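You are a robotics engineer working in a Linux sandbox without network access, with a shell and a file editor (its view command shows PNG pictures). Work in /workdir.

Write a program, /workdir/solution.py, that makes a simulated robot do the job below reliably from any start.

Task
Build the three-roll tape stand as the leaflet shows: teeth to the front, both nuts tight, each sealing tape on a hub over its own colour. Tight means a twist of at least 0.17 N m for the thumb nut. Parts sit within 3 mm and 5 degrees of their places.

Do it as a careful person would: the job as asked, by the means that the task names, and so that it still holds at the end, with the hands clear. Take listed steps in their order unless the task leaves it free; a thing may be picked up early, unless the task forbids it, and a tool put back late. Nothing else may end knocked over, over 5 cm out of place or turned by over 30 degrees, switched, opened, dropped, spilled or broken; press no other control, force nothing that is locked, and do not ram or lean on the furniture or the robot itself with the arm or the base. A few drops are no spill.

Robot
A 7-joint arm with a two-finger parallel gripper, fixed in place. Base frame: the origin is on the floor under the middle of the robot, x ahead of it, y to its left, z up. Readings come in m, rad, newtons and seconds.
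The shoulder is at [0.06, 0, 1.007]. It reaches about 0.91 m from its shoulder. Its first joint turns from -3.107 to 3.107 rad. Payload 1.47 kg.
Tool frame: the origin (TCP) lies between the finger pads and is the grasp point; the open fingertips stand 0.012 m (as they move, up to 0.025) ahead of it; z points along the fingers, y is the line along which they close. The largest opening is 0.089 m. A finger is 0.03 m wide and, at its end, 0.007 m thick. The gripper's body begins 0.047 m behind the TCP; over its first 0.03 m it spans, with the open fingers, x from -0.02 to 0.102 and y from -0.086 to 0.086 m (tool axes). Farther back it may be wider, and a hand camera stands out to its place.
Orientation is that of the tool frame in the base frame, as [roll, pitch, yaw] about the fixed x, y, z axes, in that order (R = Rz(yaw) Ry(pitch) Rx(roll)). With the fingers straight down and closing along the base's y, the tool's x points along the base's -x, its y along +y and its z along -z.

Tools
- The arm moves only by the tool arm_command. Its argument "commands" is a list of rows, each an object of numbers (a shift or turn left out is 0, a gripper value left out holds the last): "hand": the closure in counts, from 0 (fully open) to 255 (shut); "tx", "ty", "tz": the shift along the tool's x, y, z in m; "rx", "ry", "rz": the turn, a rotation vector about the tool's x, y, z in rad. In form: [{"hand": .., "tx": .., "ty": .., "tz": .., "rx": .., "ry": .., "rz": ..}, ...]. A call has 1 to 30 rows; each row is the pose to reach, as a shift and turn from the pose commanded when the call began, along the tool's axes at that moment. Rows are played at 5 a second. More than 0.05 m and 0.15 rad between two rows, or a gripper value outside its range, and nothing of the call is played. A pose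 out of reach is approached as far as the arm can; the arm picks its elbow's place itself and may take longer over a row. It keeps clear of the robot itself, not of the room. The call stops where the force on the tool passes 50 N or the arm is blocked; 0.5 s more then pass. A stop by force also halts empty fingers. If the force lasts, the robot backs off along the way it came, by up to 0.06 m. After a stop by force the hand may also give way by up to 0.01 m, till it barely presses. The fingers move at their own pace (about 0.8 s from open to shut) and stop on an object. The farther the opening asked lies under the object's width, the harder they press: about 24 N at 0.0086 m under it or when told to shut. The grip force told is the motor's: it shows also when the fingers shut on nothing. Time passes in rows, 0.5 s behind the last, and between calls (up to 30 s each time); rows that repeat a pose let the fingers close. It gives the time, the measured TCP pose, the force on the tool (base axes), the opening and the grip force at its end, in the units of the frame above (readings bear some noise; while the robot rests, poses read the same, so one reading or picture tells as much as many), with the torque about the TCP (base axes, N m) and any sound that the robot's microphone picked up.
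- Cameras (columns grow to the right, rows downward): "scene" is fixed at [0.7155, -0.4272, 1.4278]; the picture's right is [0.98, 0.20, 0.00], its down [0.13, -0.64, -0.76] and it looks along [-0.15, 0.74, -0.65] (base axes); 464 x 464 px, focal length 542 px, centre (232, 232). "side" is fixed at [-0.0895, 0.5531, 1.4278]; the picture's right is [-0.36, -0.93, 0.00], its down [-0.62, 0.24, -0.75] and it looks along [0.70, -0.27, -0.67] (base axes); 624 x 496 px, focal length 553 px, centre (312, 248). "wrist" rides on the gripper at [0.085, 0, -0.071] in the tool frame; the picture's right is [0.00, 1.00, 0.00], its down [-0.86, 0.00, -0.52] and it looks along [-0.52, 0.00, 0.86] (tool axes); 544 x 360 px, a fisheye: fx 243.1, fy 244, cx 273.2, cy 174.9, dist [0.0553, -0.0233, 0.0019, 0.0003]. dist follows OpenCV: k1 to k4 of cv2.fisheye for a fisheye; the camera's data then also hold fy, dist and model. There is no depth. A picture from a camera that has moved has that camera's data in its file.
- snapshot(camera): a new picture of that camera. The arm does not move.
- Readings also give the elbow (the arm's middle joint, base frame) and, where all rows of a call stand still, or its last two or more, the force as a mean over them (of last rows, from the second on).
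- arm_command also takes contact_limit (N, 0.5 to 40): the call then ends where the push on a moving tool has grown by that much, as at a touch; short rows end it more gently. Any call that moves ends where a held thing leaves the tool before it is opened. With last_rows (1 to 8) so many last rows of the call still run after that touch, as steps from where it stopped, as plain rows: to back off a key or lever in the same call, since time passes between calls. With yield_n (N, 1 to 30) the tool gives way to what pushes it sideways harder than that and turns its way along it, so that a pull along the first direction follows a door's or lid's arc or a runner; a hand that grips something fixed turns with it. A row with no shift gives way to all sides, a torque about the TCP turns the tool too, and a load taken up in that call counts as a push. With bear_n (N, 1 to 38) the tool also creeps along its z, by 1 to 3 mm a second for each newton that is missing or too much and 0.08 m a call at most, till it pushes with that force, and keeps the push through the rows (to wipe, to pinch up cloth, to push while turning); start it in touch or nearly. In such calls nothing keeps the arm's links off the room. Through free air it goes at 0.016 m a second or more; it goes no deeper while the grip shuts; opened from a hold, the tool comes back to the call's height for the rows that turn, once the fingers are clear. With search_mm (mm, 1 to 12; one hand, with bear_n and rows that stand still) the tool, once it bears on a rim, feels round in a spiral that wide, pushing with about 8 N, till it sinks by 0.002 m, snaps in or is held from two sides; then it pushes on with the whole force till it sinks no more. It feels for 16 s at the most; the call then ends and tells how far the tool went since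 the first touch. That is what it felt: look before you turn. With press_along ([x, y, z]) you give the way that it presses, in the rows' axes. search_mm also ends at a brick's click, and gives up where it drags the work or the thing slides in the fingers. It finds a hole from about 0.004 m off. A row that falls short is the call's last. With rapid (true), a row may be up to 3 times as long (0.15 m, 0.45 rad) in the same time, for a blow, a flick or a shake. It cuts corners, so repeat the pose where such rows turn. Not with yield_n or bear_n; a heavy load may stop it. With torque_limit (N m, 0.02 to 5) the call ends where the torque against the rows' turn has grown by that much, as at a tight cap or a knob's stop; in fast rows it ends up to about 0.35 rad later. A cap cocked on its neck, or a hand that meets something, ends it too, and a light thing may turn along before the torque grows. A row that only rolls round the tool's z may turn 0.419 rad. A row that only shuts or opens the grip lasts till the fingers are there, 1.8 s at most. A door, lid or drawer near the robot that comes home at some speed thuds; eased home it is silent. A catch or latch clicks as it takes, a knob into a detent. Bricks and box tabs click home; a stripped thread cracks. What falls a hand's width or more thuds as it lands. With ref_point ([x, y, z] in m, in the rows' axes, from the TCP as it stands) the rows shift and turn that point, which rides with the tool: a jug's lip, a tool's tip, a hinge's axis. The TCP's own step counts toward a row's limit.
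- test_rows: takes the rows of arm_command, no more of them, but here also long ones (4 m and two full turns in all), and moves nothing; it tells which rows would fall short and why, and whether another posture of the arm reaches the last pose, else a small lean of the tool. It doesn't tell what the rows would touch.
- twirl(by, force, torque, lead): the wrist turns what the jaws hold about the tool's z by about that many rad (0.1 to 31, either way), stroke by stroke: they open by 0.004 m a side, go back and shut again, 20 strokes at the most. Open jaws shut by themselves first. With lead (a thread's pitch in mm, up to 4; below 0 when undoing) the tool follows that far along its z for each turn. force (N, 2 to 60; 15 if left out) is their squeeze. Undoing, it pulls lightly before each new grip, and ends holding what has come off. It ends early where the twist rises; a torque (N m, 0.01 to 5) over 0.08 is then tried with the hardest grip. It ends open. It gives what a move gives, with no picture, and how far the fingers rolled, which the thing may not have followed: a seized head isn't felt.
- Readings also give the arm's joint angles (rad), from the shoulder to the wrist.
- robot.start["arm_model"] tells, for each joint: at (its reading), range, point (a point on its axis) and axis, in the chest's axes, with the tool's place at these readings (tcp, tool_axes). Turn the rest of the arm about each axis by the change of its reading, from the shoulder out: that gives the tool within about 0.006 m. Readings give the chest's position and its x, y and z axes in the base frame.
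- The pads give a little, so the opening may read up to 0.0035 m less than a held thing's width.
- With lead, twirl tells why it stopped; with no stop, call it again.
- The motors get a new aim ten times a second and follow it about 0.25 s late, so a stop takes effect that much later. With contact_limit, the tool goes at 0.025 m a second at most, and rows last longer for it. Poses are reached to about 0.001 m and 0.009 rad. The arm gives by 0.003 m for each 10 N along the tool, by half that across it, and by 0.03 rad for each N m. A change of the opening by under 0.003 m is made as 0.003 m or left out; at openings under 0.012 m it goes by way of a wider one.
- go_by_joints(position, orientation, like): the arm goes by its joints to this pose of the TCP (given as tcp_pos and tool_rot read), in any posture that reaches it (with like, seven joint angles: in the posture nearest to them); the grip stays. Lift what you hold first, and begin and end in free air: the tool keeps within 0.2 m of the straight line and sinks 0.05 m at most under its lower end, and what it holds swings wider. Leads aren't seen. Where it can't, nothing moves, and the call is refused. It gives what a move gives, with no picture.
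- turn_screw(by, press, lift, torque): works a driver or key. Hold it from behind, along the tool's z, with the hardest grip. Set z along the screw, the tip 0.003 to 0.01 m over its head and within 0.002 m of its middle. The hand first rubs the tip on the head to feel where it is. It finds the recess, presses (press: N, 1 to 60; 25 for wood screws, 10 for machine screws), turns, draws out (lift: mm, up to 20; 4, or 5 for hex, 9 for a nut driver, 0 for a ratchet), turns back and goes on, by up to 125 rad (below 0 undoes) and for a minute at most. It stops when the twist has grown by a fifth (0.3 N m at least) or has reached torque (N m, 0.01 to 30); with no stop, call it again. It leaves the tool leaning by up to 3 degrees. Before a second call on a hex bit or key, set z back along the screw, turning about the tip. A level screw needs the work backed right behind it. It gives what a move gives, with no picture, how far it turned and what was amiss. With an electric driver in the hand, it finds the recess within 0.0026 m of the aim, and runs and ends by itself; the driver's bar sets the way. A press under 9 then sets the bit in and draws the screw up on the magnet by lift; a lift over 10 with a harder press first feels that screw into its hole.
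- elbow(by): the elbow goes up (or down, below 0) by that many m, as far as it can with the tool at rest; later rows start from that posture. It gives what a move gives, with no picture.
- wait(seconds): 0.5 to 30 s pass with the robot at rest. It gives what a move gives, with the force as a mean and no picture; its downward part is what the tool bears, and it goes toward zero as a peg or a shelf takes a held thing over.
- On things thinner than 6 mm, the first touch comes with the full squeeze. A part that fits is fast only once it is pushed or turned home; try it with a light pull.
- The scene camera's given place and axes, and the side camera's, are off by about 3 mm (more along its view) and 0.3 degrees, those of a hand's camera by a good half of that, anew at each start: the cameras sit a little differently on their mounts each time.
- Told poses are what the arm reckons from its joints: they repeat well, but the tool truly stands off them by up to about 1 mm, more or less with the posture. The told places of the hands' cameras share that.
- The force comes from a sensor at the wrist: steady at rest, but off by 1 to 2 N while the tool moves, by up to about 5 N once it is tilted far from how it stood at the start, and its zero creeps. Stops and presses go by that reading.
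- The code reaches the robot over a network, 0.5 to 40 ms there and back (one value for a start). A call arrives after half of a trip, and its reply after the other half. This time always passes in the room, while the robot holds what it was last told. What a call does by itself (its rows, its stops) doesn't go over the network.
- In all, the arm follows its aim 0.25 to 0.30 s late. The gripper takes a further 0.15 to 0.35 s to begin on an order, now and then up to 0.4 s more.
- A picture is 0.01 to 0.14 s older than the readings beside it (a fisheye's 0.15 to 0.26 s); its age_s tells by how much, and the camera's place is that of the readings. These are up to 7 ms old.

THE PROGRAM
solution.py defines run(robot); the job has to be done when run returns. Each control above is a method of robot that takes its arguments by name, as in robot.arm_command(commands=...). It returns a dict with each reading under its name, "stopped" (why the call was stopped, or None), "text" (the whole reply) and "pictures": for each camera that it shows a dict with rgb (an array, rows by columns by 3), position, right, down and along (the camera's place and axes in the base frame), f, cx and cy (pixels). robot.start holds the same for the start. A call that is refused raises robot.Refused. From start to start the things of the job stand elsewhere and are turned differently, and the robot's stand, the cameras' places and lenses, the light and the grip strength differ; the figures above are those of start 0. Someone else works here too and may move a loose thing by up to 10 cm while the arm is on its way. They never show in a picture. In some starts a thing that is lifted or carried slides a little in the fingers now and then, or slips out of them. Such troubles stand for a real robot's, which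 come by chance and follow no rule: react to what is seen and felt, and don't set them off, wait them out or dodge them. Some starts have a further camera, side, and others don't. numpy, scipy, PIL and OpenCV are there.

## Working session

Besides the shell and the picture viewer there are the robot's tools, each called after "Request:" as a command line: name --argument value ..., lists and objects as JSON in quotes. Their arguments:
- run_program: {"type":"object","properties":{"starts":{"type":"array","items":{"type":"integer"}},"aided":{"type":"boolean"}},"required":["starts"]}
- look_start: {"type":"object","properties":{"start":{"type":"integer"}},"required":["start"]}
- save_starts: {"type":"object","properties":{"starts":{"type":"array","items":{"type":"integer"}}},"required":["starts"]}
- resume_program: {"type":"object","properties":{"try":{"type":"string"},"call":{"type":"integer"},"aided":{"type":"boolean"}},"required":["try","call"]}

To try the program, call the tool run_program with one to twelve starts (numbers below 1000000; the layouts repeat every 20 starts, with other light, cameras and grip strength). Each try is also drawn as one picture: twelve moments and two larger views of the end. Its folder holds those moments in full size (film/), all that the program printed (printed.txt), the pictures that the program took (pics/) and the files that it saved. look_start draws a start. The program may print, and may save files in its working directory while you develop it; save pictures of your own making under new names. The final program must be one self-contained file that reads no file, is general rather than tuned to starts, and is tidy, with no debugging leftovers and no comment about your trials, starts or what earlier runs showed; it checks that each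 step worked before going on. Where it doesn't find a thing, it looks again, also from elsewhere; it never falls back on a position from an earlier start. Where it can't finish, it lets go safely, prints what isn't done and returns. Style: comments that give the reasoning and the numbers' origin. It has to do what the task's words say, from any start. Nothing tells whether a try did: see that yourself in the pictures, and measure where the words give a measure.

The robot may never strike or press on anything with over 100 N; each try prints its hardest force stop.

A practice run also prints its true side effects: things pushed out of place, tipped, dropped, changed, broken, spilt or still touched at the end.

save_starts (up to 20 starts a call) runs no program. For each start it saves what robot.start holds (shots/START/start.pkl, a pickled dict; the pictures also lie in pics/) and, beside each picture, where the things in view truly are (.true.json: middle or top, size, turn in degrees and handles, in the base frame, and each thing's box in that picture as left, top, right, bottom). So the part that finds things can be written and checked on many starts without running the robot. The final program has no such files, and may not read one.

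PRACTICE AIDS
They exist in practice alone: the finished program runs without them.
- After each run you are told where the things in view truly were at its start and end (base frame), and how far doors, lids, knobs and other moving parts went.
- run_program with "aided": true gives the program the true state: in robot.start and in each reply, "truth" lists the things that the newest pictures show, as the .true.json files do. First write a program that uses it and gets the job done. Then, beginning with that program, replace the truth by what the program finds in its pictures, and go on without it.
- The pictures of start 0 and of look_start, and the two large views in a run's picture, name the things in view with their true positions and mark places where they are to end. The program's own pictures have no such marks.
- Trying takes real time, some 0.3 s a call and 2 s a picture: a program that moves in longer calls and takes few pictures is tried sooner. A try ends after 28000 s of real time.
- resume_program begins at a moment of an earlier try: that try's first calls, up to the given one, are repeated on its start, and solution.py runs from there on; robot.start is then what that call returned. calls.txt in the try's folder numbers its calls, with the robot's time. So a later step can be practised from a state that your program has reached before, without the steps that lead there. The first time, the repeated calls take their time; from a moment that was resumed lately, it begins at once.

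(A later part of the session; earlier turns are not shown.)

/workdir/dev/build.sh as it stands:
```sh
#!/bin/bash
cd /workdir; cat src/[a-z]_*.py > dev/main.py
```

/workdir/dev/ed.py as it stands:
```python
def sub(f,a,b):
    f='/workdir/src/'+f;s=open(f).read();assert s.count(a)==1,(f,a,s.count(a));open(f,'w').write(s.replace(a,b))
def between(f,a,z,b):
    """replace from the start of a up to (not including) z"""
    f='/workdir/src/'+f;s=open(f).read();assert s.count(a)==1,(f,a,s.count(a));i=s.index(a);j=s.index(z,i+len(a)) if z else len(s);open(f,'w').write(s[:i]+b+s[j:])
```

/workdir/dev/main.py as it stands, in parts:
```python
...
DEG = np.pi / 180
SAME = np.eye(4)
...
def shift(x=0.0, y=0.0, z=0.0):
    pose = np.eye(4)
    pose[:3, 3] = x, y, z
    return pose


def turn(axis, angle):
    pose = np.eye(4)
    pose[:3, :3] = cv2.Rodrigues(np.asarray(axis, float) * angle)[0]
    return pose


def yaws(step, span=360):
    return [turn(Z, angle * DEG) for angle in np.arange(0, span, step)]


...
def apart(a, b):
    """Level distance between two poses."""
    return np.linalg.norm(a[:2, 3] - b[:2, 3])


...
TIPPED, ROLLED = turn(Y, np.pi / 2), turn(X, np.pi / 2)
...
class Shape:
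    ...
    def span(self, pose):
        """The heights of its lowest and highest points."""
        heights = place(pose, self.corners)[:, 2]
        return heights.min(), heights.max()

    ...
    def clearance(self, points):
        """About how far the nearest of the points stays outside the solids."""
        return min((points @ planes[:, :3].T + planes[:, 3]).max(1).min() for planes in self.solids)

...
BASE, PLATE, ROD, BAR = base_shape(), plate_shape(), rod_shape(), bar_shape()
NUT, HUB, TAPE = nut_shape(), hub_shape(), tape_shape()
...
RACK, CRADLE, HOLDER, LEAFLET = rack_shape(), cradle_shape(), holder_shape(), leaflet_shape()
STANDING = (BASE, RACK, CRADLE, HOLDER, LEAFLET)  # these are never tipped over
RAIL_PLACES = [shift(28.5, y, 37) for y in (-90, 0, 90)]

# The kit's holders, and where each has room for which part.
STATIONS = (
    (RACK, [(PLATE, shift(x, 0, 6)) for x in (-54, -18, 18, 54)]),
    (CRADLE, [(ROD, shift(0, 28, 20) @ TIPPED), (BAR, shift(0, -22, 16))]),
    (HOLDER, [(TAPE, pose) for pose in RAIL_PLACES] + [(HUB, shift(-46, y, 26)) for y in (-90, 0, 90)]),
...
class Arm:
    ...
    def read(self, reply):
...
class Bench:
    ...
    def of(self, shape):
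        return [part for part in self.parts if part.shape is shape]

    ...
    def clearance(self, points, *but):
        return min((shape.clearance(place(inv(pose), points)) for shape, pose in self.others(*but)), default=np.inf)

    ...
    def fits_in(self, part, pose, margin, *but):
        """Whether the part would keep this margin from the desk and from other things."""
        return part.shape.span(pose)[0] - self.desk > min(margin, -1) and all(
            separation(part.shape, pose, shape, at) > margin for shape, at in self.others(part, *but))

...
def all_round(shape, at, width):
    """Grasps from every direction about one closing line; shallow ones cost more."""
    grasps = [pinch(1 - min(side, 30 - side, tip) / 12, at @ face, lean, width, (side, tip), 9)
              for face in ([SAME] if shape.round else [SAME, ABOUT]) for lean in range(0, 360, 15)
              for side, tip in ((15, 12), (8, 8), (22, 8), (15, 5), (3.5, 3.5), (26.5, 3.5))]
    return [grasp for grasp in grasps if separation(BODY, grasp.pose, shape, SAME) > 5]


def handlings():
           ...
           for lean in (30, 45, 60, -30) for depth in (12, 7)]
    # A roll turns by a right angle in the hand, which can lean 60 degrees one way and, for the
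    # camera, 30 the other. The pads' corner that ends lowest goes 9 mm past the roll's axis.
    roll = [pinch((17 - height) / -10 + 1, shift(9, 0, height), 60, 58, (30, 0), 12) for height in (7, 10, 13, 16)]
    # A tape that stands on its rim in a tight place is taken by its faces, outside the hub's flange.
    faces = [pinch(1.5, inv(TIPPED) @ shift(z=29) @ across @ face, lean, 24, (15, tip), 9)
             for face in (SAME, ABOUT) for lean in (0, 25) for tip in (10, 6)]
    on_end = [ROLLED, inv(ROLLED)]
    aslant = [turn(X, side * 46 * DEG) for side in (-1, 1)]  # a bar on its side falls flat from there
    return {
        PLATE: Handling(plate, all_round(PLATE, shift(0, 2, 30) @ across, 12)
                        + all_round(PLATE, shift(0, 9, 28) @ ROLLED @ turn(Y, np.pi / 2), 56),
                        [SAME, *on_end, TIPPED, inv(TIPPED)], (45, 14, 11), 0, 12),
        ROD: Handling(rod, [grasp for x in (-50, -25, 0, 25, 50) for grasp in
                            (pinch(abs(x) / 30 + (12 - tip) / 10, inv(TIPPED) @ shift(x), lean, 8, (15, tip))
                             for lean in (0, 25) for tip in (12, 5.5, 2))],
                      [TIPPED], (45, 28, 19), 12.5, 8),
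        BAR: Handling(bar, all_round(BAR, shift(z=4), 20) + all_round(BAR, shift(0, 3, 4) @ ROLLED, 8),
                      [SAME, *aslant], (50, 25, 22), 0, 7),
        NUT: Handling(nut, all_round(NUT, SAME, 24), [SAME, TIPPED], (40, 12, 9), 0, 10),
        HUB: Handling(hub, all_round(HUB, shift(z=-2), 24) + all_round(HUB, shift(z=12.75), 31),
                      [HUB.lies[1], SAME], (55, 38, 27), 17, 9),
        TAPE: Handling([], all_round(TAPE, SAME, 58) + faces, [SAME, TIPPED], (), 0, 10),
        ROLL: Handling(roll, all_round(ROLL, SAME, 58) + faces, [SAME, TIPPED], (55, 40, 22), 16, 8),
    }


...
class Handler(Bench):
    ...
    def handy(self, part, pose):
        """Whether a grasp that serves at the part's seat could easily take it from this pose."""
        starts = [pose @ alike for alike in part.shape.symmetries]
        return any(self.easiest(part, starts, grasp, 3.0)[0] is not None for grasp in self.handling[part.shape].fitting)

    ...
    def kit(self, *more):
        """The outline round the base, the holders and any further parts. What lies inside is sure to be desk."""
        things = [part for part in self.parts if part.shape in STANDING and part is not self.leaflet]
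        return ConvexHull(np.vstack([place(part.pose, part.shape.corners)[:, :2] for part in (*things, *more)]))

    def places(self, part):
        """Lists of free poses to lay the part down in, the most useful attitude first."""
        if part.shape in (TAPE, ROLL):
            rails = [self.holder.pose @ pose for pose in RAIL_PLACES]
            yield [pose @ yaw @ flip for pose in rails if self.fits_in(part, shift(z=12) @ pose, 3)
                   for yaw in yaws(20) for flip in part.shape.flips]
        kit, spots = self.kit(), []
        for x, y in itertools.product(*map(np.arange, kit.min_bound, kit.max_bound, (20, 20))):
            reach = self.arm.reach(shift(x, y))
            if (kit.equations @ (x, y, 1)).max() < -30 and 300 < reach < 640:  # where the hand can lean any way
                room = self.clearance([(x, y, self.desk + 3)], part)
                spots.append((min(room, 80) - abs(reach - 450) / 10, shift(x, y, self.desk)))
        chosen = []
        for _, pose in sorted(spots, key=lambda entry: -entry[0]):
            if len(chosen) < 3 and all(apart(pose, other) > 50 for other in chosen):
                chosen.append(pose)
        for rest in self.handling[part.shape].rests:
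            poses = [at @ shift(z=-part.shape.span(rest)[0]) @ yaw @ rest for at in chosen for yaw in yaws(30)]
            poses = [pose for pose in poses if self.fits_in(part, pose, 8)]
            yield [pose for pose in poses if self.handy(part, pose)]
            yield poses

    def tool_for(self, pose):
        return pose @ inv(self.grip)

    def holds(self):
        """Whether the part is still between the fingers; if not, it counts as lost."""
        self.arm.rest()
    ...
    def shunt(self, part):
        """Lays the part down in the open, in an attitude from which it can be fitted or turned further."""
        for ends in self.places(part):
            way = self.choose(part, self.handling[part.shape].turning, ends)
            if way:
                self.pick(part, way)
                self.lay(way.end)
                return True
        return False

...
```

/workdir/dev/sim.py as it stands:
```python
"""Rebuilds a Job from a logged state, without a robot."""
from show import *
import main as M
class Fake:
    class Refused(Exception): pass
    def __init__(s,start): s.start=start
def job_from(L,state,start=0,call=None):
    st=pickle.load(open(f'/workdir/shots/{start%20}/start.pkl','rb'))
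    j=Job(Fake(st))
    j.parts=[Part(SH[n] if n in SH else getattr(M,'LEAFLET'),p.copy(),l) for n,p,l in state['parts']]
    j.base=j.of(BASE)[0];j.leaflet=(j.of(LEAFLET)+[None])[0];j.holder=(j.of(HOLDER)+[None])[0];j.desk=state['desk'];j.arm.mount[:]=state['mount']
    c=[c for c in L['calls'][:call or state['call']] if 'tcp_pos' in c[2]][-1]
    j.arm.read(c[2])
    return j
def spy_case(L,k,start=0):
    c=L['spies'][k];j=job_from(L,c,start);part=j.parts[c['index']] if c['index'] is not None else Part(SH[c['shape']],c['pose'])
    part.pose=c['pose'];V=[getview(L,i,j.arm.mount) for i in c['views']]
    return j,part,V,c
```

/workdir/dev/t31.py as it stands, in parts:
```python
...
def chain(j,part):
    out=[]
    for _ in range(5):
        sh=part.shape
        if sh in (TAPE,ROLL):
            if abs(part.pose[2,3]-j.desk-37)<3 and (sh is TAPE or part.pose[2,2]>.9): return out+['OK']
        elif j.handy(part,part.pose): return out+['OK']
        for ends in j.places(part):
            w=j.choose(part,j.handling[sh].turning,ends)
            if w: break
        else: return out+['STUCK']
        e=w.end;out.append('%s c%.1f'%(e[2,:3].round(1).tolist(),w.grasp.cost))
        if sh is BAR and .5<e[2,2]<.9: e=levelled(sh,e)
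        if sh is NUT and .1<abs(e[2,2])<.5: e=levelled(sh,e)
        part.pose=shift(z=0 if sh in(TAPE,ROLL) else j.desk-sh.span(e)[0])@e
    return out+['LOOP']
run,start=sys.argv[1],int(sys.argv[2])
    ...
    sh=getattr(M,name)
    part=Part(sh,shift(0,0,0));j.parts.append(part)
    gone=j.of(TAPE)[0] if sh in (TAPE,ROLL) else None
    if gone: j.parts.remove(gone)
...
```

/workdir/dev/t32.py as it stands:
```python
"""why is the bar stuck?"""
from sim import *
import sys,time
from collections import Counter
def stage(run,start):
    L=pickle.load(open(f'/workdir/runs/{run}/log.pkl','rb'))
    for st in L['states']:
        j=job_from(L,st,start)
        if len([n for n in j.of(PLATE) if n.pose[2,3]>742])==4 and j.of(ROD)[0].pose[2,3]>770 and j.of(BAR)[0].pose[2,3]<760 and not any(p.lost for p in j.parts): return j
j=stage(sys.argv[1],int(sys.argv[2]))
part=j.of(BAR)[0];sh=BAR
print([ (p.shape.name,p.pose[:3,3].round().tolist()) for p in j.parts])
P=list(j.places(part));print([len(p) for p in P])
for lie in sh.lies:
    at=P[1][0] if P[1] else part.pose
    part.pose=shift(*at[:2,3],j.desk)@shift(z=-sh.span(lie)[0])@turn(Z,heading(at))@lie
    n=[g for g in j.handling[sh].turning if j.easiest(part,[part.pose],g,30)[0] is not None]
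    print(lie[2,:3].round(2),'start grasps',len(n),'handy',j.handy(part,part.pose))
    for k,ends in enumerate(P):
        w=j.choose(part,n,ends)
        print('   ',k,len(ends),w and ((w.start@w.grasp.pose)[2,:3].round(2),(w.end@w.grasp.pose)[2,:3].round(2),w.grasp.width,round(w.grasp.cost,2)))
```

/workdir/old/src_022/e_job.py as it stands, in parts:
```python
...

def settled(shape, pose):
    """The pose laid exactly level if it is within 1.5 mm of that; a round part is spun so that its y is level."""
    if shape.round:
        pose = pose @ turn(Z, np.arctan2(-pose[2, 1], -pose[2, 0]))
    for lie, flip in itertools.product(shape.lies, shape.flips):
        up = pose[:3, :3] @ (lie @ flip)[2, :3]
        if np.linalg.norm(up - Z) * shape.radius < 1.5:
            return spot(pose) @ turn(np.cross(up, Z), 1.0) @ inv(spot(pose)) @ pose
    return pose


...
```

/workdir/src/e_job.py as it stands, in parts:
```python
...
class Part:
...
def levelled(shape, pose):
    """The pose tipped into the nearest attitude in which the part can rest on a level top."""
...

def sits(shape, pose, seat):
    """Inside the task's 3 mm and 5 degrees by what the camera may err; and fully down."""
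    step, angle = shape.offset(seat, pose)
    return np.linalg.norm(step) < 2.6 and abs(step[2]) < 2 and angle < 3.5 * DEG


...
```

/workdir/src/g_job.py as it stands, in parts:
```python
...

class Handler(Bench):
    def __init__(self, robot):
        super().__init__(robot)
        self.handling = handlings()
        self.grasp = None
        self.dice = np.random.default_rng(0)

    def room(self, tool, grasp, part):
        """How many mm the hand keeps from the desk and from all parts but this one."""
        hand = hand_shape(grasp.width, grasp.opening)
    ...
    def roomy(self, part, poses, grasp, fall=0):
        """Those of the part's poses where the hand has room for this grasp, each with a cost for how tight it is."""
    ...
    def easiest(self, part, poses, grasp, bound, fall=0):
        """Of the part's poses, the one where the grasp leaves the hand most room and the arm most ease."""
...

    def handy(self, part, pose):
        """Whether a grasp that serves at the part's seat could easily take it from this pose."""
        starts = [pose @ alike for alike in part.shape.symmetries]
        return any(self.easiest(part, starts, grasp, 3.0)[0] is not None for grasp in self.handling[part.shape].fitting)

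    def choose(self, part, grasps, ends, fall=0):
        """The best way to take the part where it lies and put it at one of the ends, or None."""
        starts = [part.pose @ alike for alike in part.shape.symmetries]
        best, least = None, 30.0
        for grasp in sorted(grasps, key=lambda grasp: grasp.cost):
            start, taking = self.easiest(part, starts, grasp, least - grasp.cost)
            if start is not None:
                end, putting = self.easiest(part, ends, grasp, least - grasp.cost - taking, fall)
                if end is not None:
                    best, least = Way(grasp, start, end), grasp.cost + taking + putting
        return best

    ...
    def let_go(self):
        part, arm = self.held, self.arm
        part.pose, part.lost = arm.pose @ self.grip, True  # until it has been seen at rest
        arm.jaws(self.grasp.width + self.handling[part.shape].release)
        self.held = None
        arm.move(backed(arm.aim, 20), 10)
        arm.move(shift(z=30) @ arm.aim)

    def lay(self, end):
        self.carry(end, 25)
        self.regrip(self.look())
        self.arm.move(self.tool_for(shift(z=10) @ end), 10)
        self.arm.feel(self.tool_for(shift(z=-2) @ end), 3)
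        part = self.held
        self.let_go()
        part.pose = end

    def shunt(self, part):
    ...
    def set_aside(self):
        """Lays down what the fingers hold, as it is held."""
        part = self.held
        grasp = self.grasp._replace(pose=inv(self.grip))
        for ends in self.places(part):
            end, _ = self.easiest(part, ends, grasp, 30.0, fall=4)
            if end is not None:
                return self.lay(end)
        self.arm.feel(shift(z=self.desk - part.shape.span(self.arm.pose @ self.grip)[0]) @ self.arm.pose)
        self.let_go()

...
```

```bash
cd /workdir; cat src/d_arm.py; ls runs | tail -80 | tr '\n' ' '; ls runs/*/log.pkl | wc -l
```

```text
# ---------------------------------------------------------------- the arm

class Arm:
    """The robot's controls in mm, and a model of its joints to choose postures by."""

    def __init__(self, robot, clearance):
        self.robot, self.clearance = robot, clearance  # the latter tells how far points are from all things
        model = robot.start["arm_model"]
        chest = frame(1000 * np.array(robot.start["chest position"]), robot.start["chest axes"])
        self.at, self.limits = np.array(model["at"]), np.array(model["range"])
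        self.limits[3, 0] = 0.2  # the robot keeps its elbow bent by 0.3 rad or so
        self.pivots = place(chest, 1000 * np.array(model["point"]))
        self.axes = unit(np.array(model["axis"])) @ chest[:3, :3].T
        self.modelled = chest @ frame(1000 * np.array(model["tcp"]), model["tool_axes"])
        self.shoulder = self.pivots[0]
        self.mount = np.eye(4)
        self.read(robot.start)

    def read(self, reply):
        self.pose = shift(*1000 * np.array(reply["tcp_pos"]))
        self.pose[:3, :3] = Rotation.from_euler("xyz", reply["tool_rot"]).as_matrix()
        self.aim = self.pose
        self.width = 1000 * reply["width"]
        self.force, self.torque = np.array(reply["ft_force"]), np.array(reply["wrist_torque"])
        self.joints = np.array(reply["joint angles"])
        self.stopped = reply["stopped"]
        return reply

    def reckon(self, joints):
        """The tool's pose at these joint angles, how each joint shifts and turns it, and the joints' places."""
        pose, axes, pivots = np.eye(4), [], []
        for angle, pivot, axis in zip(joints - self.at, self.pivots, self.axes):
            axes.append(pose[:3, :3] @ axis)
            pivots.append(place(pose, pivot))
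            pose = pose @ shift(*pivot) @ turn(axis, angle) @ shift(*-pivot)
        pose = pose @ self.modelled
        return pose, np.hstack([np.cross(axes, pose[:3, 3] - pivots), axes]).T, pivots

    def solve(self, goal, joints):
        """Joint angles near the given ones that reach the goal; the third, the elbow's swivel, stays."""
        scale = np.repeat((1 / 300, 1), 3)  # a turn counts as its sweep at a forearm's length
        for _ in range(25):
            pose, slopes, _ = self.reckon(joints)
            miss = (gap(pose, goal).reshape(2, 3) @ pose[:3, :3].T).ravel() * scale
            if np.linalg.norm(miss) < 2e-3:
                return (joints + np.pi) % (2 * np.pi) - np.pi
            slopes = slopes * scale[:, None] * (1, 1, 0, 1, 1, 1, 1)
            step = slopes.T @ np.linalg.solve(slopes @ slopes.T + 1e-3 * np.eye(6), miss)
            joints = joints + step / max(1, abs(step).max() / 0.6)
        return None

    def strain(self, joints):
        """Grows near the joints' ends, as the elbow leaves its place on top, and as the wrist straightens."""
        if joints is None:
            return np.inf
        room = np.minimum(joints - self.limits[:, 0], self.limits[:, 1] - joints)
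        if room.min() < 0.1:
            return np.inf
        return (12 * ((0.7 - room).clip(0) ** 2).sum() + joints[2] ** 2 + 0.1 * joints[4] ** 2
                + 6 * max(0.5 - abs(joints[5]), 0) ** 2)

    def posture(self, goal, then=(), near=False, bound=np.inf):
        """The easiest joint angles at the goal, from which the poses `then` follow; and their strain.

        With `near`, the way from the present angles counts as well. A strain over `bound` is of no interest.
        """
        azimuth = self.azimuth(goal)
        # The fingers and the wrist, 250 mm behind them, have to keep off the robot's own column.
        if min(self.reach(pose @ shift(z=-back)) for pose in (goal, *then) for back in (0, 250)) < 190:
            return None, np.inf
        twists = (0, -1.5, 1.5) if goal[2, 2] > -0.8 else (0,)
        seeds = [np.array([azimuth - swivel / 2, 0.2, swivel, 1.3, twist, 1.0, azimuth - heading(goal)])
                 for swivel in (0, -0.5, 0.5, -1.0, 1.0) for twist in twists]
        best, least = None, bound
        for seed in seeds + near * [self.joints]:
            if seed[2] ** 2 > least:
                continue
            chain = [self.solve(goal, seed)]
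            for pose in then:
                if chain[-1] is not None:
                    joints = self.solve(pose, chain[-1])
                    chain.append(joints if joints is None or abs(joints - chain[-1]).max() < 1.5 else None)
            strain = max(map(self.strain, chain))
            if strain < least:
                # The housing at the end of the forearm stands 70 to 90 mm off the sixth joint's middle.
                strain += max(100 - self.clearance([self.reckon(joints)[2][5] for joints in chain]), 0) ** 2 / 25
                strain += near * 0.05 * ((chain[0] - self.joints) ** 2).sum()
            if strain < least:
                best, least = chain[0], strain
        return best, np.inf if best is None else least

    def azimuth(self, pose):
        return np.arctan2(*(pose[:3, 3] - self.shoulder)[1::-1])

    def reach(self, pose):
        return np.linalg.norm((pose[:3, 3] - self.shoulder)[:2])

    def stages(self, goal, end, count, aloft):
        """Poses and joint angles on the straight line to the goal, turned as the joints turn them."""
        origin = self.pose[:3, 3]
        for share in np.arange(1, count) / count:
            like = self.joints + share * (end - self.joints)
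            swung = self.reckon(like)[0]
            for stage in map(aloft, (shift(*origin + share * (goal[:3, 3] - origin) - swung[:3, 3]) @ swung, swung)):
                joints = self.solve(stage, like)
                if self.strain(joints) < np.inf and abs(joints - like).max() < 0.8:  # else the wrist flips over
                    yield stage, joints
                    break
        yield goal, end

    def travel(self, goal, then, aloft):
        """Goes by the joints, in stages so short that the tool keeps near the straight line.

        `aloft` raises a pose clear of all things; the tool may sink 12 mm under that as it tilts.
        """
        end, _ = self.posture(goal, then, near=True)
        if end is None:
            raise Trouble("a pose is out of reach")

        def true(first, second, share):
            pose = self.reckon(first[1] + share * (second[1] - first[1]))[0]
            on_line = first[0] + share * (second[0] - first[0])
            return (np.linalg.norm((pose - on_line)[:3, 3]) < 25 and (aloft(pose) - pose)[2, 3] < 12
                    and abs(second[1] - first[1]).max() < 3)  # so that a straight move turns the same way round

        for count in (1, 2, 3, 4, 6, 9):
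            stages = [(self.pose, self.joints), *self.stages(goal, end, count, aloft)]
            if all(true(*pair, share) for pair in zip(stages, stages[1:]) for share in (0.25, 0.5, 0.75)):
                break
        for stage, joints in stages[1:]:
            if not self.swing(stage, joints):
                self.move(stage)
            if self.stopped:
                raise Trouble(f"the arm was stopped on its way: {self.stopped}")

    def swing(self, goal, joints):
        try:
            return self.read(self.robot.go_by_joints(
                position=(goal[:3, 3] / 1000).tolist(), like=joints.tolist(),
                orientation=Rotation.from_matrix(goal[:3, :3]).as_euler("xyz").tolist()))
        except self.robot.Refused:
            return None

    def anchor(self):
        """Commands the pose that the tool truly has; after a push or a drag the two are up to 10 mm apart."""
        self.swing(self.pose, self.joints)

    def play(self, poses, opening=None, **options):
        """Plays one row for each pose."""
        rows = []
        for pose in poses:
            step = gap(self.aim, pose) / np.repeat((1000, 1), 3)
            rows.append(dict(zip(("tx", "ty", "tz", "rx", "ry", "rz"), step.round(4).tolist())))
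            if opening is not None:
                rows[-1]["hand"] = round(np.clip(255 * (1 - opening / 89.5), 0, 255))
        reply = self.read(self.robot.arm_command(commands=rows, **options))
        # Rows count from the pose commanded, which the motors only meet to 1 mm and 0.009 rad.
        off = gap(poses[-1], self.pose)
        if not self.stopped and np.linalg.norm(off[:3]) < 1.5 and np.linalg.norm(off[3:]) < 0.012:
            self.aim = poses[-1]
        return reply

    def line(self, goal, pace):
        step = gap(self.aim, goal)
        n = int(max(np.linalg.norm(step[:3]) / pace, np.linalg.norm(step[3:]) / 0.1)) + 1
        return [self.aim @ nudge(step * k / n) for k in range(1, n + 1)]

    def move(self, goal, pace=25.0, opening=None, within=6.0):
        """Goes straight to the goal, `pace` mm a row."""
        for _ in range(2):
            poses = self.line(goal, pace) + [goal]
            for first in range(0, len(poses), 30):
                self.play(poses[first:first + 30], opening)
                if self.stopped:
                    raise Trouble(f"the arm was stopped: {self.stopped}")
            if np.linalg.norm(gap(goal, self.pose)[:3]) < within:
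                return
            self.anchor()
        raise Trouble("the arm fell short")

    def feel(self, goal, limit=4.0):
        """Goes slowly toward the goal till something pushes back. Returns the mm that were left.

        The force reads 1 to 2 N off while the tool moves, so only a touch that recurs counts.
        """
        left, zero, way = np.inf, self.force, unit(goal[:3, 3] - self.pose[:3, 3])
        for _ in range(5):
            self.play((self.line(goal, 3.0) + [goal])[:30], contact_limit=limit)
            before, left = left, np.linalg.norm(goal[:3, 3] - self.pose[:3, 3])
            if left < 1.5 or before - left < 1.5 or (zero - self.force) @ way > limit:
                break
        return left

    def jaws(self, opening):
        self.play([self.aim], opening)

    def rest(self):
        """Waits half a second for fresh readings."""
        aim = self.aim
        self.read(self.robot.wait(seconds=0.5))
        self.aim = aim

    def look(self):
        self.rest()  # a picture is up to 0.26 s old
        return View(self.robot.snapshot(camera="wrist")["pictures"]["wrist"], self.pose, self.width, self.mount)
023_start48 023_start49 024_start42 025_start42 026_start42 027_start45 028_start47 029_start50 029_start51 029_start52 029_start53 029_start54 029_start55 029_start56 029_start57 029_start58 029_start59 030_start60 030_start61 030_start62 030_start63 030_start64 030_start65 030_start66 030_start67 030_start68 030_start69 030_start70 030_start71 031_start70 032_start72 032_start73 032_start74 032_start75 032_start76 032_start77 032_start78 032_start79 032_start80 032_start81 032_start82 032_start83 033_start100 033_start101 033_start102 033_start103 033_start104 033_start105 033_start106 033_start107 033_start108 033_start109 033_start110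 033_start111 034_start112 034_start113 034_start114 034_start115 034_start116 034_start117 034_start118 034_start119 034_start431773 034_start52861 034_start7340 034_start90402 035_start106 036_start106 037_start100 037_start106 037_start10815 037_start11919 037_start2006 037_start3100 037_start4207 037_start5313 037_start6417 037_start7508 037_start8611 037_start9704 93
```

```bash
cd /workdir/dev; cp main.py ../old/v2.py; cat > e1.py <<'EOF'
from ed import *
between('g_job.py','        kit, spots = self.kit(), []\n','    def tool_for','''        kit, spots = self.kit(), []
        for x, y in itertools.product(*map(np.arange, kit.min_bound, kit.max_bound, (20, 20))):
            reach = self.arm.reach(shift(x, y))
            if (kit.equations @ (x, y, 1)).max() < -30 and 300 < reach < 640:  # where the hand can lean any way
                room = self.clearance([(x, y, self.desk + 3)], part)
                if room > 10:
                    spots.append((min(room, 80) - abs(reach - 450) / 10, shift(x, y, self.desk)))
        spots.sort(key=lambda entry: -entry[0])
        cradle = self.of(CRADLE)[0]
        for rest in self.handling[part.shape].rests:
            rest = shift(z=-part.shape.span(rest)[0]) @ rest
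            poses = [cradle.pose @ BAR_PLACE @ yaw @ rest for yaw in yaws(180) if part.shape is BAR]
            chosen, poses = [], [pose for pose in poses if self.fits_in(part, pose, 8, cradle)]
            for _, at in spots:
                if len(chosen) < 3 and all(apart(at, other) > 50 for other in chosen):
                    free = [pose for pose in (at @ yaw @ rest for yaw in yaws(30)) if self.fits_in(part, pose, 8)]
                    chosen, poses = chosen + [at] * bool(free), poses + free
            yield [pose for pose in poses if self.handy(part, pose)]
            yield poses

''')
sub('b_shapes.py','''for y in (-90, 0, 90)]

# The kit''','''for y in (-90, 0, 90)]
BAR_PLACE = shift(0, -22, 16)

# The kit''')
sub('b_shapes.py','(BAR, shift(0, -22, 16))','(BAR, BAR_PLACE)')
sub('g_job.py','self.handling[part.shape].turning, ends)','self.handling[part.shape].turning, ends, fall=3)')
sub('f_grasps.py','''    aslant = [turn(X, side * 46 * DEG) for side in (-1, 1)]  # a bar on its side falls flat from there
''','''    # Where the desk keeps the hand from turning a part all the way, it is let go past its balance and falls on:
    # the bar from its side to flat or from its back to its side, the nut from its rim to upright or to its rim.
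    bar_rests = [SAME, *(turn(X, tilt * DEG) for tilt in (-46, 46, 134))]
    nut_rests = [SAME, *(turn(Y, tilt * DEG) for tilt in (-15, -105))]
''')
sub('f_grasps.py','[SAME, *aslant]','bar_rests')
sub('f_grasps.py','all_round(NUT, SAME, 24), [SAME, TIPPED]','all_round(NUT, SAME, 24), nut_rests')
EOF
python e1.py; sh build.sh; sed -i 's/w=j.choose(part,j.handling\[sh\].turning,ends)/w=j.choose(part,j.handling[sh].turning,ends,3)/; s/if sh is BAR and .5<e\[2,2\]<.9: e=levelled(sh,e)/if sh is BAR and .5<abs(e[2,2])<.9: e=spot(e)@turn(Z,heading(e))@(SAME if e[2,2]>0 else ROLLED)/; s/if sh is NUT and .1<abs(e\[2,2\])<.5/if sh is NUT/' t31.py; sed -i 's/w=j.choose(part,n,ends)/w=j.choose(part,n,ends,3)/' t32.py;  (time python t31.py 032_start77 17 NUT HUB) 2>&1 & python t32.py 032_start77 17; wait
```

```text
NUT [0.0, 0.0, 1.0] ['OK'] 0s
[('base', [523.0, 294.0, 730.0]), ('plate rack', [362.0, 503.0, 730.0]), ('cheek plate', [474.0, 333.0, 744.0]), ('cheek plate', [506.0, 307.0, 744.0]), ('cheek plate', [539.0, 280.0, 744.0]), ('cheek plate', [571.0, 254.0, 744.0]), ('rest of rod and bar', [220.0, 385.0, 731.0]), ('guide rod', [509.0, 277.0, 782.0]), ('tear bar', [206.0, 368.0, 745.0]), ('roll holder', [686.0, 120.0, 730.0]), ('sealing tape', [636.0, 40.0, 767.0]), ('sealing tape', [704.0, 98.0, 767.0]), ('sealing tape', [773.0, 157.0, 767.0]), ('roll hub', [588.0, 96.0, 757.0]), ('roll hub', [656.0, 154.0, 757.0]), ('roll hub', [725.0, 213.0, 757.0]), ('leaflet', [637.0, 403.0, 731.0]), ('thumb nut', [474.0, 151.0, 737.0]), ('thumb nut', [353.0, 232.0, 737.0])]
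[6, 8, 1, 7, 1, 6, 0, 6]
[0. 0. 1.] start grasps 14 handy True
    0 6 (array([ 0.,  0., -1.]), array([ 0.,  0., -1.]), 20, 0.71)
    1 8 (array([ 0.,  0., -1.]), array([ 0.,  0., -1.]), 20, 0.71)
    2 1 (array([ 0.,  0., -1.]), array([ 0.  ,  0.72, -0.69]), 20, 0.71)
    3 7 (array([ 0.,  0., -1.]), array([ 0.  ,  0.72, -0.69]), 20, 0.71)
    4 1 (array([ 0.,  0., -1.]), array([ 0.  , -0.72, -0.69]), 20, 0.71)
    5 6 (array([ 0.,  0., -1.]), array([ 0.  , -0.72, -0.69]), 20, 0.71)
    6 0 None
    7 6 None
[0. 1. 0.] start grasps 40 handy False
    0 6 None
    1 8 None
    2 1 None
    3 7 None
    4 1 (array([-0.5 ,  0.  , -0.87]), array([-0.36,  0.69, -0.62]), 8, 0.71)
    5 6 (array([-0.,  0., -1.]), array([-0.  ,  0.69, -0.72]), 8, 0.58)
    6 0 None
    7 6 (array([-0.,  0., -1.]), array([-0.  , -0.69, -0.72]), 8, 0.58)
[-0. -1.  0.] start grasps 4 handy False
    0 6 None
    1 8 None
    2 1 (array([ 0.71,  0.  , -0.71]), array([ 0.51, -0.69, -0.51]), 8, 0.71)
    3 7 (array([ 0.,  0., -1.]), array([ 0.  , -0.69, -0.72]), 8, 0.58)
    4 1 None
    5 6 None
    6 0 None
    7 6 None
[ 0.   -0.29 -0.96] start grasps 0 handy False
    0 6 None
    1 8 None
    2 1 None
    3 7 None
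    4 1 None
    5 6 None
    6 0 None
    7 6 None
NUT [-1.0, 0.0, 0.0] ['[1.0, 0.0, -0.3] c0.7', '[1.0, 0.0, -0.3] c0.7', '[1.0, 0.0, -0.3] c0.7', '[1.0, 0.0, -0.3] c0.7', '[1.0, 0.0, -0.3] c0.7', 'LOOP'] 80s
NUT [0.0, 0.0, -1.0] ['[1.0, 0.0, -0.3] c0.7', '[0.3, 0.0, 1.0] c0.7', 'OK'] 46s
HUB [0.0, 0.0, 1.0] ['OK'] 0s
HUB [-0.99, 0.0, 0.14] ['OK'] 0s
HUB [-0.67, 0.0, 0.74] ['OK'] 0s
HUB [-0.45, 0.0, -0.89] ['[-1.0, 0.0, 0.1] c0.3', 'OK'] 7s
HUB [-0.0, 0.0, -1.0] ['STUCK'] 81s

real	3m39.484s
user	3m28.533s
sys	0m0.162s
```

```bash
cd /workdir/dev; cat > e2.py <<'EOF'
from ed import *
between('g_job.py','    def handy(self, part, pose):','    def choose(','''    def handy(self, part, pose, grasps):
        """Whether one of the grasps could easily take the part after it was let go in this pose."""
        starts = [settled(part.shape, pose) @ alike for alike in part.shape.symmetries]
        return any(self.easiest(part, starts, grasp, 3.0)[0] is not None for grasp in grasps)

''')
between('g_job.py','        cradle = self.of(CRADLE)[0]\n','    def tool_for','''        handling, cradle, onward = self.handling[part.shape], self.of(CRADLE)[0], []
        for rest in handling.rests:
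            rest = shift(z=-part.shape.span(rest)[0]) @ rest
            poses = [cradle.pose @ BAR_PLACE @ yaw @ rest for yaw in yaws(180) if part.shape is BAR]
            chosen, poses = [], [pose for pose in poses if self.fits_in(part, pose, 8, cradle)]
            for _, at in spots:
                if len(chosen) < 3 and all(apart(at, other) > 50 for other in chosen):
                    free = [pose for pose in (at @ yaw @ rest for yaw in yaws(30)) if self.fits_in(part, pose, 8)]
                    chosen, poses = chosen + [at] * bool(free), poses + free
            # Best are those from which it can be fitted, then those from which it can be turned to an earlier rest.
            for grasps in (handling.fitting, onward):
                yield [pose for pose in poses if self.handy(part, pose, grasps)]
            yield poses
            onward += [grasp for grasp in handling.turning if any(self.roomy(part, poses, grasp, DROP))]

''')
sub('g_job.py','way = self.choose(part, self.handling[part.shape].turning, ends, fall=3)','way = ends and self.choose(part, self.handling[part.shape].turning, ends, DROP)')
sub('g_job.py','grasp, 30.0, fall=4)','grasp, 30.0, DROP)')
sub('g_job.py','''        self.let_go()
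        part.pose = end
''','''        self.let_go()
        part.pose = settled(part.shape, end)
''')
sub('g_job.py','''class Handler(Bench):
''','''DROP = 4  # from how high a part may be let fall onto the desk, where the pads would touch before it does


class Handler(Bench):
''')
sub('e_job.py','''def sits(shape''','''def settled(shape, pose):
    """Where a part comes to rest that is let go in this pose, in touch with a level top."""
    level = levelled(shape, pose)
    return shift(z=shape.span(pose)[0] - shape.span(level)[0]) @ level


def sits(shape''')
sub('f_grasps.py','(-46, 46, 134)','(-44, 44, 134)')
EOF
python e2.py; sh build.sh
python - <<'EOF'
s=open('t31.py').read()
s=s.replace("j.handy(part,part.pose)","j.handy(part,part.pose,j.handling[sh].fitting)").replace("w=j.choose(part,j.handling[sh].turning,ends,3)","w=ends and j.choose(part,j.handling[sh].turning,ends,DROP)")
i=s.index("        if sh is BAR and");k=s.index("    return out+['LOOP']")
s=s[:i]+"        part.pose=settled(sh,e)\n"+s[k:]
s=s.replace("""    part=Part(sh,shift(0,0,0));j.parts.append(part)
""","""    part=Part(sh,shift(0,0,0));j.parts.append(part)
""")
open('t31.py','w').write(s)
s=open('t32.py').read()
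s=s.replace("j.handy(part,part.pose)","j.handy(part,part.pose,j.handling[sh].fitting)").replace("n,ends,3)","n,ends,DROP)").replace("at=P[1][0] if P[1] else part.pose","at=P[2][-1]").replace("print([ (p.shape","0 and print([ (p.shape").replace("        print('   ',k","        w and print('   ',k")
open('t32.py','w').write(s)
EOF
(time python t31.py 032_start77 17 NUT ) > o1.txt 2>&1 & python t32.py 032_start77 17; wait; cat o1.txt
```

```text
[6, 0, 8, 5, 5, 7, 4, 4, 5, 0, 6, 6]
[0. 0. 1.] start grasps 0 handy False
[0. 1. 0.] start grasps 41 handy False
    6 4 (array([-0., -0., -1.]), array([-0.  , -0.72, -0.69]), 8, 0.33)
    7 4 (array([-0., -0., -1.]), array([-0.  , -0.72, -0.69]), 8, 0.33)
    8 5 (array([-0., -0., -1.]), array([-0.  , -0.72, -0.69]), 8, 0.33)
    10 6 (array([-0., -0., -1.]), array([-0.  ,  0.69, -0.72]), 8, 0.33)
    11 6 (array([-0., -0., -1.]), array([-0.  ,  0.69, -0.72]), 8, 0.33)
[-0. -1.  0.] start grasps 3 handy False
    3 5 (array([ 0.,  0., -1.]), array([ 0.  ,  0.72, -0.69]), 8, 0.71)
    4 5 (array([ 0.,  0., -1.]), array([ 0.  ,  0.72, -0.69]), 8, 0.71)
    5 7 (array([ 0.,  0., -1.]), array([ 0.  ,  0.72, -0.69]), 8, 0.71)
[ 0.   -0.29 -0.96] start grasps 0 handy False
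NUT [0.0, 0.0, 1.0] ['OK'] 0s
NUT [-1.0, 0.0, 0.0] ['[1.0, 0.0, -0.3] c0.7', '[0.3, 0.0, 1.0] c0.7', 'OK'] 50s
NUT [0.0, 0.0, -1.0] ['[1.0, 0.0, -0.3] c0.7', '[0.3, 0.0, 1.0] c0.7', 'OK'] 64s

real	1m57.742s
user	1m56.775s
sys	0m0.113s
```

```bash
cd /workdir/dev; sed -i 's/at=P\[2\]\[-1\]/at=P[0][-1]/' t32.py; python t32.py 032_start77 17 > o1.txt & python t32.py 032_start72 12; wait; cat o1.txt
```

```text
[10, 0, 10, 9, 9, 9, 9, 9, 9, 0, 9, 9]
[0. 0. 1.] start grasps 12 handy True
    0 10 (array([ 0.,  0., -1.]), array([ 0.,  0., -1.]), 20, 0.71)
    2 10 (array([ 0.,  0., -1.]), array([ 0.,  0., -1.]), 20, 0.71)
    3 9 (array([ 0.,  0., -1.]), array([-0.  , -0.69, -0.72]), 20, 0.71)
    4 9 (array([ 0.,  0., -1.]), array([-0.  , -0.69, -0.72]), 20, 0.71)
    5 9 (array([ 0.,  0., -1.]), array([-0.  , -0.69, -0.72]), 20, 0.71)
    6 9 (array([ 0.,  0., -1.]), array([ 0.  ,  0.69, -0.72]), 20, 0.71)
    7 9 (array([ 0.,  0., -1.]), array([ 0.  ,  0.69, -0.72]), 20, 0.71)
    8 9 (array([ 0.,  0., -1.]), array([ 0.  ,  0.69, -0.72]), 20, 0.71)
[0. 1. 0.] start grasps 46 handy False
    6 9 (array([-0., -0., -1.]), array([-0.  , -0.72, -0.69]), 8, 0.33)
    7 9 (array([-0., -0., -1.]), array([-0.  , -0.72, -0.69]), 8, 0.33)
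    8 9 (array([-0., -0., -1.]), array([-0.  , -0.72, -0.69]), 8, 0.33)
    10 9 (array([-0., -0., -1.]), array([-0.  ,  0.69, -0.72]), 8, 0.33)
    11 9 (array([-0., -0., -1.]), array([-0.  ,  0.69, -0.72]), 8, 0.33)
[-0. -1.  0.] start grasps 15 handy False
    3 9 (array([-0.,  0., -1.]), array([ 0.  ,  0.72, -0.69]), 8, 0.71)
    4 9 (array([-0.,  0., -1.]), array([ 0.  ,  0.72, -0.69]), 8, 0.71)
    5 9 (array([-0.,  0., -1.]), array([ 0.  ,  0.72, -0.69]), 8, 0.71)
[ 0.   -0.29 -0.96] start grasps 0 handy False
[6, 0, 8, 5, 5, 7, 4, 4, 5, 0, 6, 6]
[0. 0. 1.] start grasps 7 handy True
    0 6 (array([ 0.,  0., -1.]), array([ 0.,  0., -1.]), 20, 0.71)
    2 8 (array([ 0.,  0., -1.]), array([ 0.,  0., -1.]), 20, 0.71)
    3 5 (array([ 0.,  0., -1.]), array([-0.  , -0.69, -0.72]), 20, 0.71)
    4 5 (array([ 0.,  0., -1.]), array([-0.  , -0.69, -0.72]), 20, 0.71)
    5 7 (array([ 0.,  0., -1.]), array([-0.  , -0.69, -0.72]), 20, 0.71)
    6 4 (array([ 0.,  0., -1.]), array([ 0.  ,  0.69, -0.72]), 20, 0.71)
    7 4 (array([ 0.,  0., -1.]), array([ 0.  ,  0.69, -0.72]), 20, 0.71)
    8 5 (array([ 0.,  0., -1.]), array([ 0.  ,  0.69, -0.72]), 20, 0.71)
[0. 1. 0.] start grasps 42 handy False
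    6 4 (array([-0., -0., -1.]), array([-0.  , -0.72, -0.69]), 8, 0.33)
    7 4 (array([-0., -0., -1.]), array([-0.  , -0.72, -0.69]), 8, 0.33)
    8 5 (array([-0., -0., -1.]), array([-0.  , -0.72, -0.69]), 8, 0.33)
    10 6 (array([-0., -0., -1.]), array([-0.  ,  0.69, -0.72]), 8, 0.33)
    11 6 (array([-0., -0., -1.]), array([-0.  ,  0.69, -0.72]), 8, 0.33)
[-0. -1.  0.] start grasps 10 handy False
    3 5 (array([ 0.,  0., -1.]), array([ 0.  ,  0.72, -0.69]), 8, 0.71)
    4 5 (array([ 0.,  0., -1.]), array([ 0.  ,  0.72, -0.69]), 8, 0.71)
    5 7 (array([ 0.,  0., -1.]), array([ 0.  ,  0.72, -0.69]), 8, 0.71)
[ 0.   -0.29 -0.96] start grasps 0 handy False
```

```bash
cd /workdir; grep -h "DROP" runs/*/log.txt | awk '{print $5,$6}' | sort | uniq -c; for f in $(grep -l "DROP tear bar\|DROP thumb nut" runs/*/log.txt); do echo $f; grep -A60 "DROP tear bar\|DROP thumb nut" $f | grep "DROP\|^\[.*spy [0-9]* r" | grep "bar\|nut" | cut -c1-130 | head -6; done
```

```text
     16 cheek plate
      2 guide rod
      2 pose is
      4 stopped in
      1 stopped on
     18 tape on
```

```bash
cd /workdir; cat src/c_vision.py | sed -n 150,314p
```

```text
        if np.ptp(heights) < 100 and abs(profiles - heights).max(1).min() > min(9, shape.radius / 4):
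            kept.append(lean)
            profiles = np.vstack([profiles, heights])
    return kept


# Directions in space, about 25 degrees apart; the first eight are level.
DIRECTIONS = np.array([place(turn(Z, yaw * DEG) @ turn(Y, -slope * DEG), X)
                       for slope, step, span in ((0, 22.5, 180), (28, 30, 360), (58, 45, 360), (90, 1, 1))
                       for yaw in np.arange(0, span, step)])


def evidence(views, points, directions, quorum):
    """How well the views agree on an edge through each point in each direction. Near views count most."""
    total = np.zeros((len(directions), len(points)), np.float32)
    weights, counts = np.full(len(points), 1e-9), np.zeros(len(points))
    for view in views:
        seen, votes = view.votes(points, directions)
        weight = 1 / ((points[seen] - view.camera[:3, 3]) ** 2).sum(1)
        total[:, seen] += weight * votes
        weights[seen] += weight
        counts += seen
    return total / weights * np.minimum(counts / quorum, 1)


def search(views, shape, lies, centre, radius, rise, cell, spins=None):
    """Yields poses of a shape, the likeliest first. It lies in one of the ways given, up to `rise` over `centre`.

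    The evidence for edges is gathered in a grid of cubic cells. For each lie and spin, that along
    the edges which show from above is then summed for all places at once.
    """
    size = int(shape.radius / cell) + 2
    half, storeys = int(radius / cell) + size, int(rise / cell) + 1
    side = 2 * half + 1
    # At an unknown height, one view can't tell a part from a chance likeness nearer or farther along its rays.
    directions, quorum = (DIRECTIONS, 3) if rise else (DIRECTIONS[:8], 1)
    templates = []
    for lie in lies:
        lie = shift(z=-shape.span(lie)[0]) @ lie
        outline, tangents = shape.outline(place(inv(lie), 1e5 * Z))
        upright = shape.round and abs(lie[2, 2]) > 0.999
        for spin in spins or ([SAME] if upright else yaws(min(2.2 * cell / shape.radius / DEG, 20))):
            rest = spin @ lie
            x, y, z = np.round(place(rest, outline) / cell).astype(int).T
            agree = abs(tangents @ rest[:3, :3].T @ directions.T)
            entries = np.column_stack([agree.argmax(1), (z * side + y + size) * side + x + size])
            templates.append((rest, np.unique(entries[agree.max(1) > 0.9], axis=0)))
    used = np.unique(np.concatenate([entries[:, 1] for _, entries in templates]) // side ** 2)
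    level = cell * np.array([(x, y, 0) for y in range(-half, half + 1) for x in range(-half, half + 1)])
    grid = np.zeros((len(directions), used.max() + storeys + 1, side * side), np.int16)
    for layer in np.unique(used[:, None] + np.arange(storeys)):
        grid[:, layer] = np.round(60 * evidence(views, centre + level + cell * layer * Z, directions, quorum))
    grid = grid.reshape(len(directions), -1)
    found = []
    for rest, entries in templates:
        score = np.zeros(storeys * side * side, np.int16)
        for direction, offset in entries.tolist():
            score += grid[direction, offset:offset + len(score)]
        score = score.reshape(storeys, side, side)[:, :-2 * size, :-2 * size]
        best = score.max(0)
        peaks = np.argwhere(best == cv2.dilate(best, np.ones((7, 7))))
        for y, x in peaks[np.argsort(-best[tuple(peaks.T)])[:300 // len(templates) + 3]]:
            step = cell * np.array([x + size - half, y + size - half, score[:, y, x].argmax()])
            found.append((best[y, x] / np.sqrt(len(entries)), shift(*centre + step) @ rest))
    return (pose for _, pose in sorted(found, key=lambda entry: -entry[0])[:3000])


def distinct(shape, poses, count):
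    """The first so many of the poses that differ by 10 mm or 20 degrees."""
    kept = []
    for pose in poses:
        offsets = (shape.offset(pose, other) for other in kept)
        if not any(np.linalg.norm(step) < 10 and angle < 20 * DEG for step, angle in offsets):
            kept.append(pose)
        if len(kept) == count:
            break
    return kept


def adjust(misses, weights, amounts, reach):
    """One robust Gauss-Newton step; the amounts are in units of their own uncertainty.

    Returns the new amounts and the support: the share of the visible edges that the pictures bear out.
    """
    now, ones = misses(amounts), np.eye(len(amounts))
    slopes = np.column_stack([(misses(amounts + 1e-3 * e) - now) / 1e-3 for e in ones])
    step = np.zeros(len(amounts))
    for _ in range(6):
        # Cauchy weights; neighbouring samples err alike, so each counts as good to a pixel only.
        trust = weights / (1 + ((now + slopes @ step) / (0.3 * reach)) ** 2)
        step = -np.linalg.solve(slopes.T @ (slopes * trust[:, None]) + ones, slopes.T @ (now * trust) + amounts)
    return amounts + step, np.mean(weights * np.exp(-((now + slopes @ step) / 0.9) ** 2))


def refine(views, shape, pose, spread, others=(), reaches=(4, 2.5, 1.5, 1.5), axes=None):
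    """Fits a pose to the edges in the views, and returns it with its support.

    `spread` says how far the given pose may be off (mm and rad, 0 for not at all) along and about
    the axes of the pose `axes`; these are the base frame's, at the part's origin, if left out.
    """
    axes = spot(pose) if axes is None else axes
    spread = np.asarray(spread, float)
    free = np.eye(6)[spread > 0] * spread
    amounts, support = np.zeros(len(free)), 0.0

    def moved(by):
        return axes @ nudge(by @ free) @ inv(axes) @ pose

    def misses(by):
        return np.concatenate([view.misses(moved(by), match) for view, match in zip(views, matches)])

    for reach in reaches:
        matches = [view.match(shape, moved(amounts), reach, others) for view in views]
        weights = np.concatenate([match[3] for match in matches])
        if len(weights) < 15:
            return pose, 0.0
        amounts, support = adjust(misses, weights, amounts, reach)
    return moved(amounts), support * len(weights) / (len(weights) + 8 * len(views))  # a few edges prove little


def shortlist(views, shape, poses, spread, others, reach=4):
    """Refines all the poses roughly, and the best four with their lookalikes finely. Returns poses and supports."""
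    rough = [refine(views, shape, pose, spread, others, (reach, 4, 2.5)) for pose in poses]
    return [refine(views, shape, pose @ alike, spread, others)
            for pose, _ in sorted(rough, key=lambda fit: -fit[1])[:4] for alike in shape.lookalikes]


def best_of(views, shape, poses, spread, others):
    return max(shortlist(views, shape, poses, spread, others), key=lambda fit: fit[1])


def calibrate(views, base):
    """Finds how the camera truly sits on the gripper from views of the base and of the finger pads.

    Sets the views' shared mount, and returns the base's pose and its support.
    """
    mount = views[0].mount
    seen = [refine([view], BASE, base, (5, 5, 3, 0.01, 0.01, 0.03), reaches=(7, 5, 3, 2, 1.5))[0] for view in views]
    on_base = [view.match(BASE, pose, 1.5) for view, pose in zip(views, seen)]
    # How far off may be: the mount, the base (the desk is level), and in each view the told
    # pose of the tool and the fingers, which have play along their closing line.
    spread = np.array([(2, 2, 2, 0.004, 0.004, 0.004), (10, 10, 10, 0, 0, 0.05)]
                      + [(0.3, 0.3, 0.3, 0.0005, 0.0005, 0.0005), (0, 0.6, 0, 0, 0, 0)] * len(views))
    amounts = np.zeros(np.count_nonzero(spread))

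    def unpack(by):
        steps = spread.copy()
        steps[spread > 0] *= by
        return [nudge(step) for step in steps]

    def misses(by):
        seat, moved, *errors = unpack(by)
        return np.concatenate(
            [view.misses(base @ moved, match, view.tool @ error @ inv(view.tool) @ view.told @ seat)
             for view, match, error in zip(views, on_base, errors[::2])]
            + [view.misses(view.tool @ play, match, view.told @ seat)
               for view, match, play in zip(views, on_pads, errors[1::2])])

    for reach in (8, 5, 3, 2, 1.5, 1.5):
        on_pads = [view.match(pads_shape(view.width), view.tool @ play, reach)
                   for view, play in zip(views, unpack(amounts)[3::2])]
        weights = np.concatenate([match[3] for match in on_base + on_pads])
        amounts, support = adjust(misses, weights, amounts, reach)
        mount[:] = unpack(amounts)[0]
    return base @ unpack(amounts)[1], support
```

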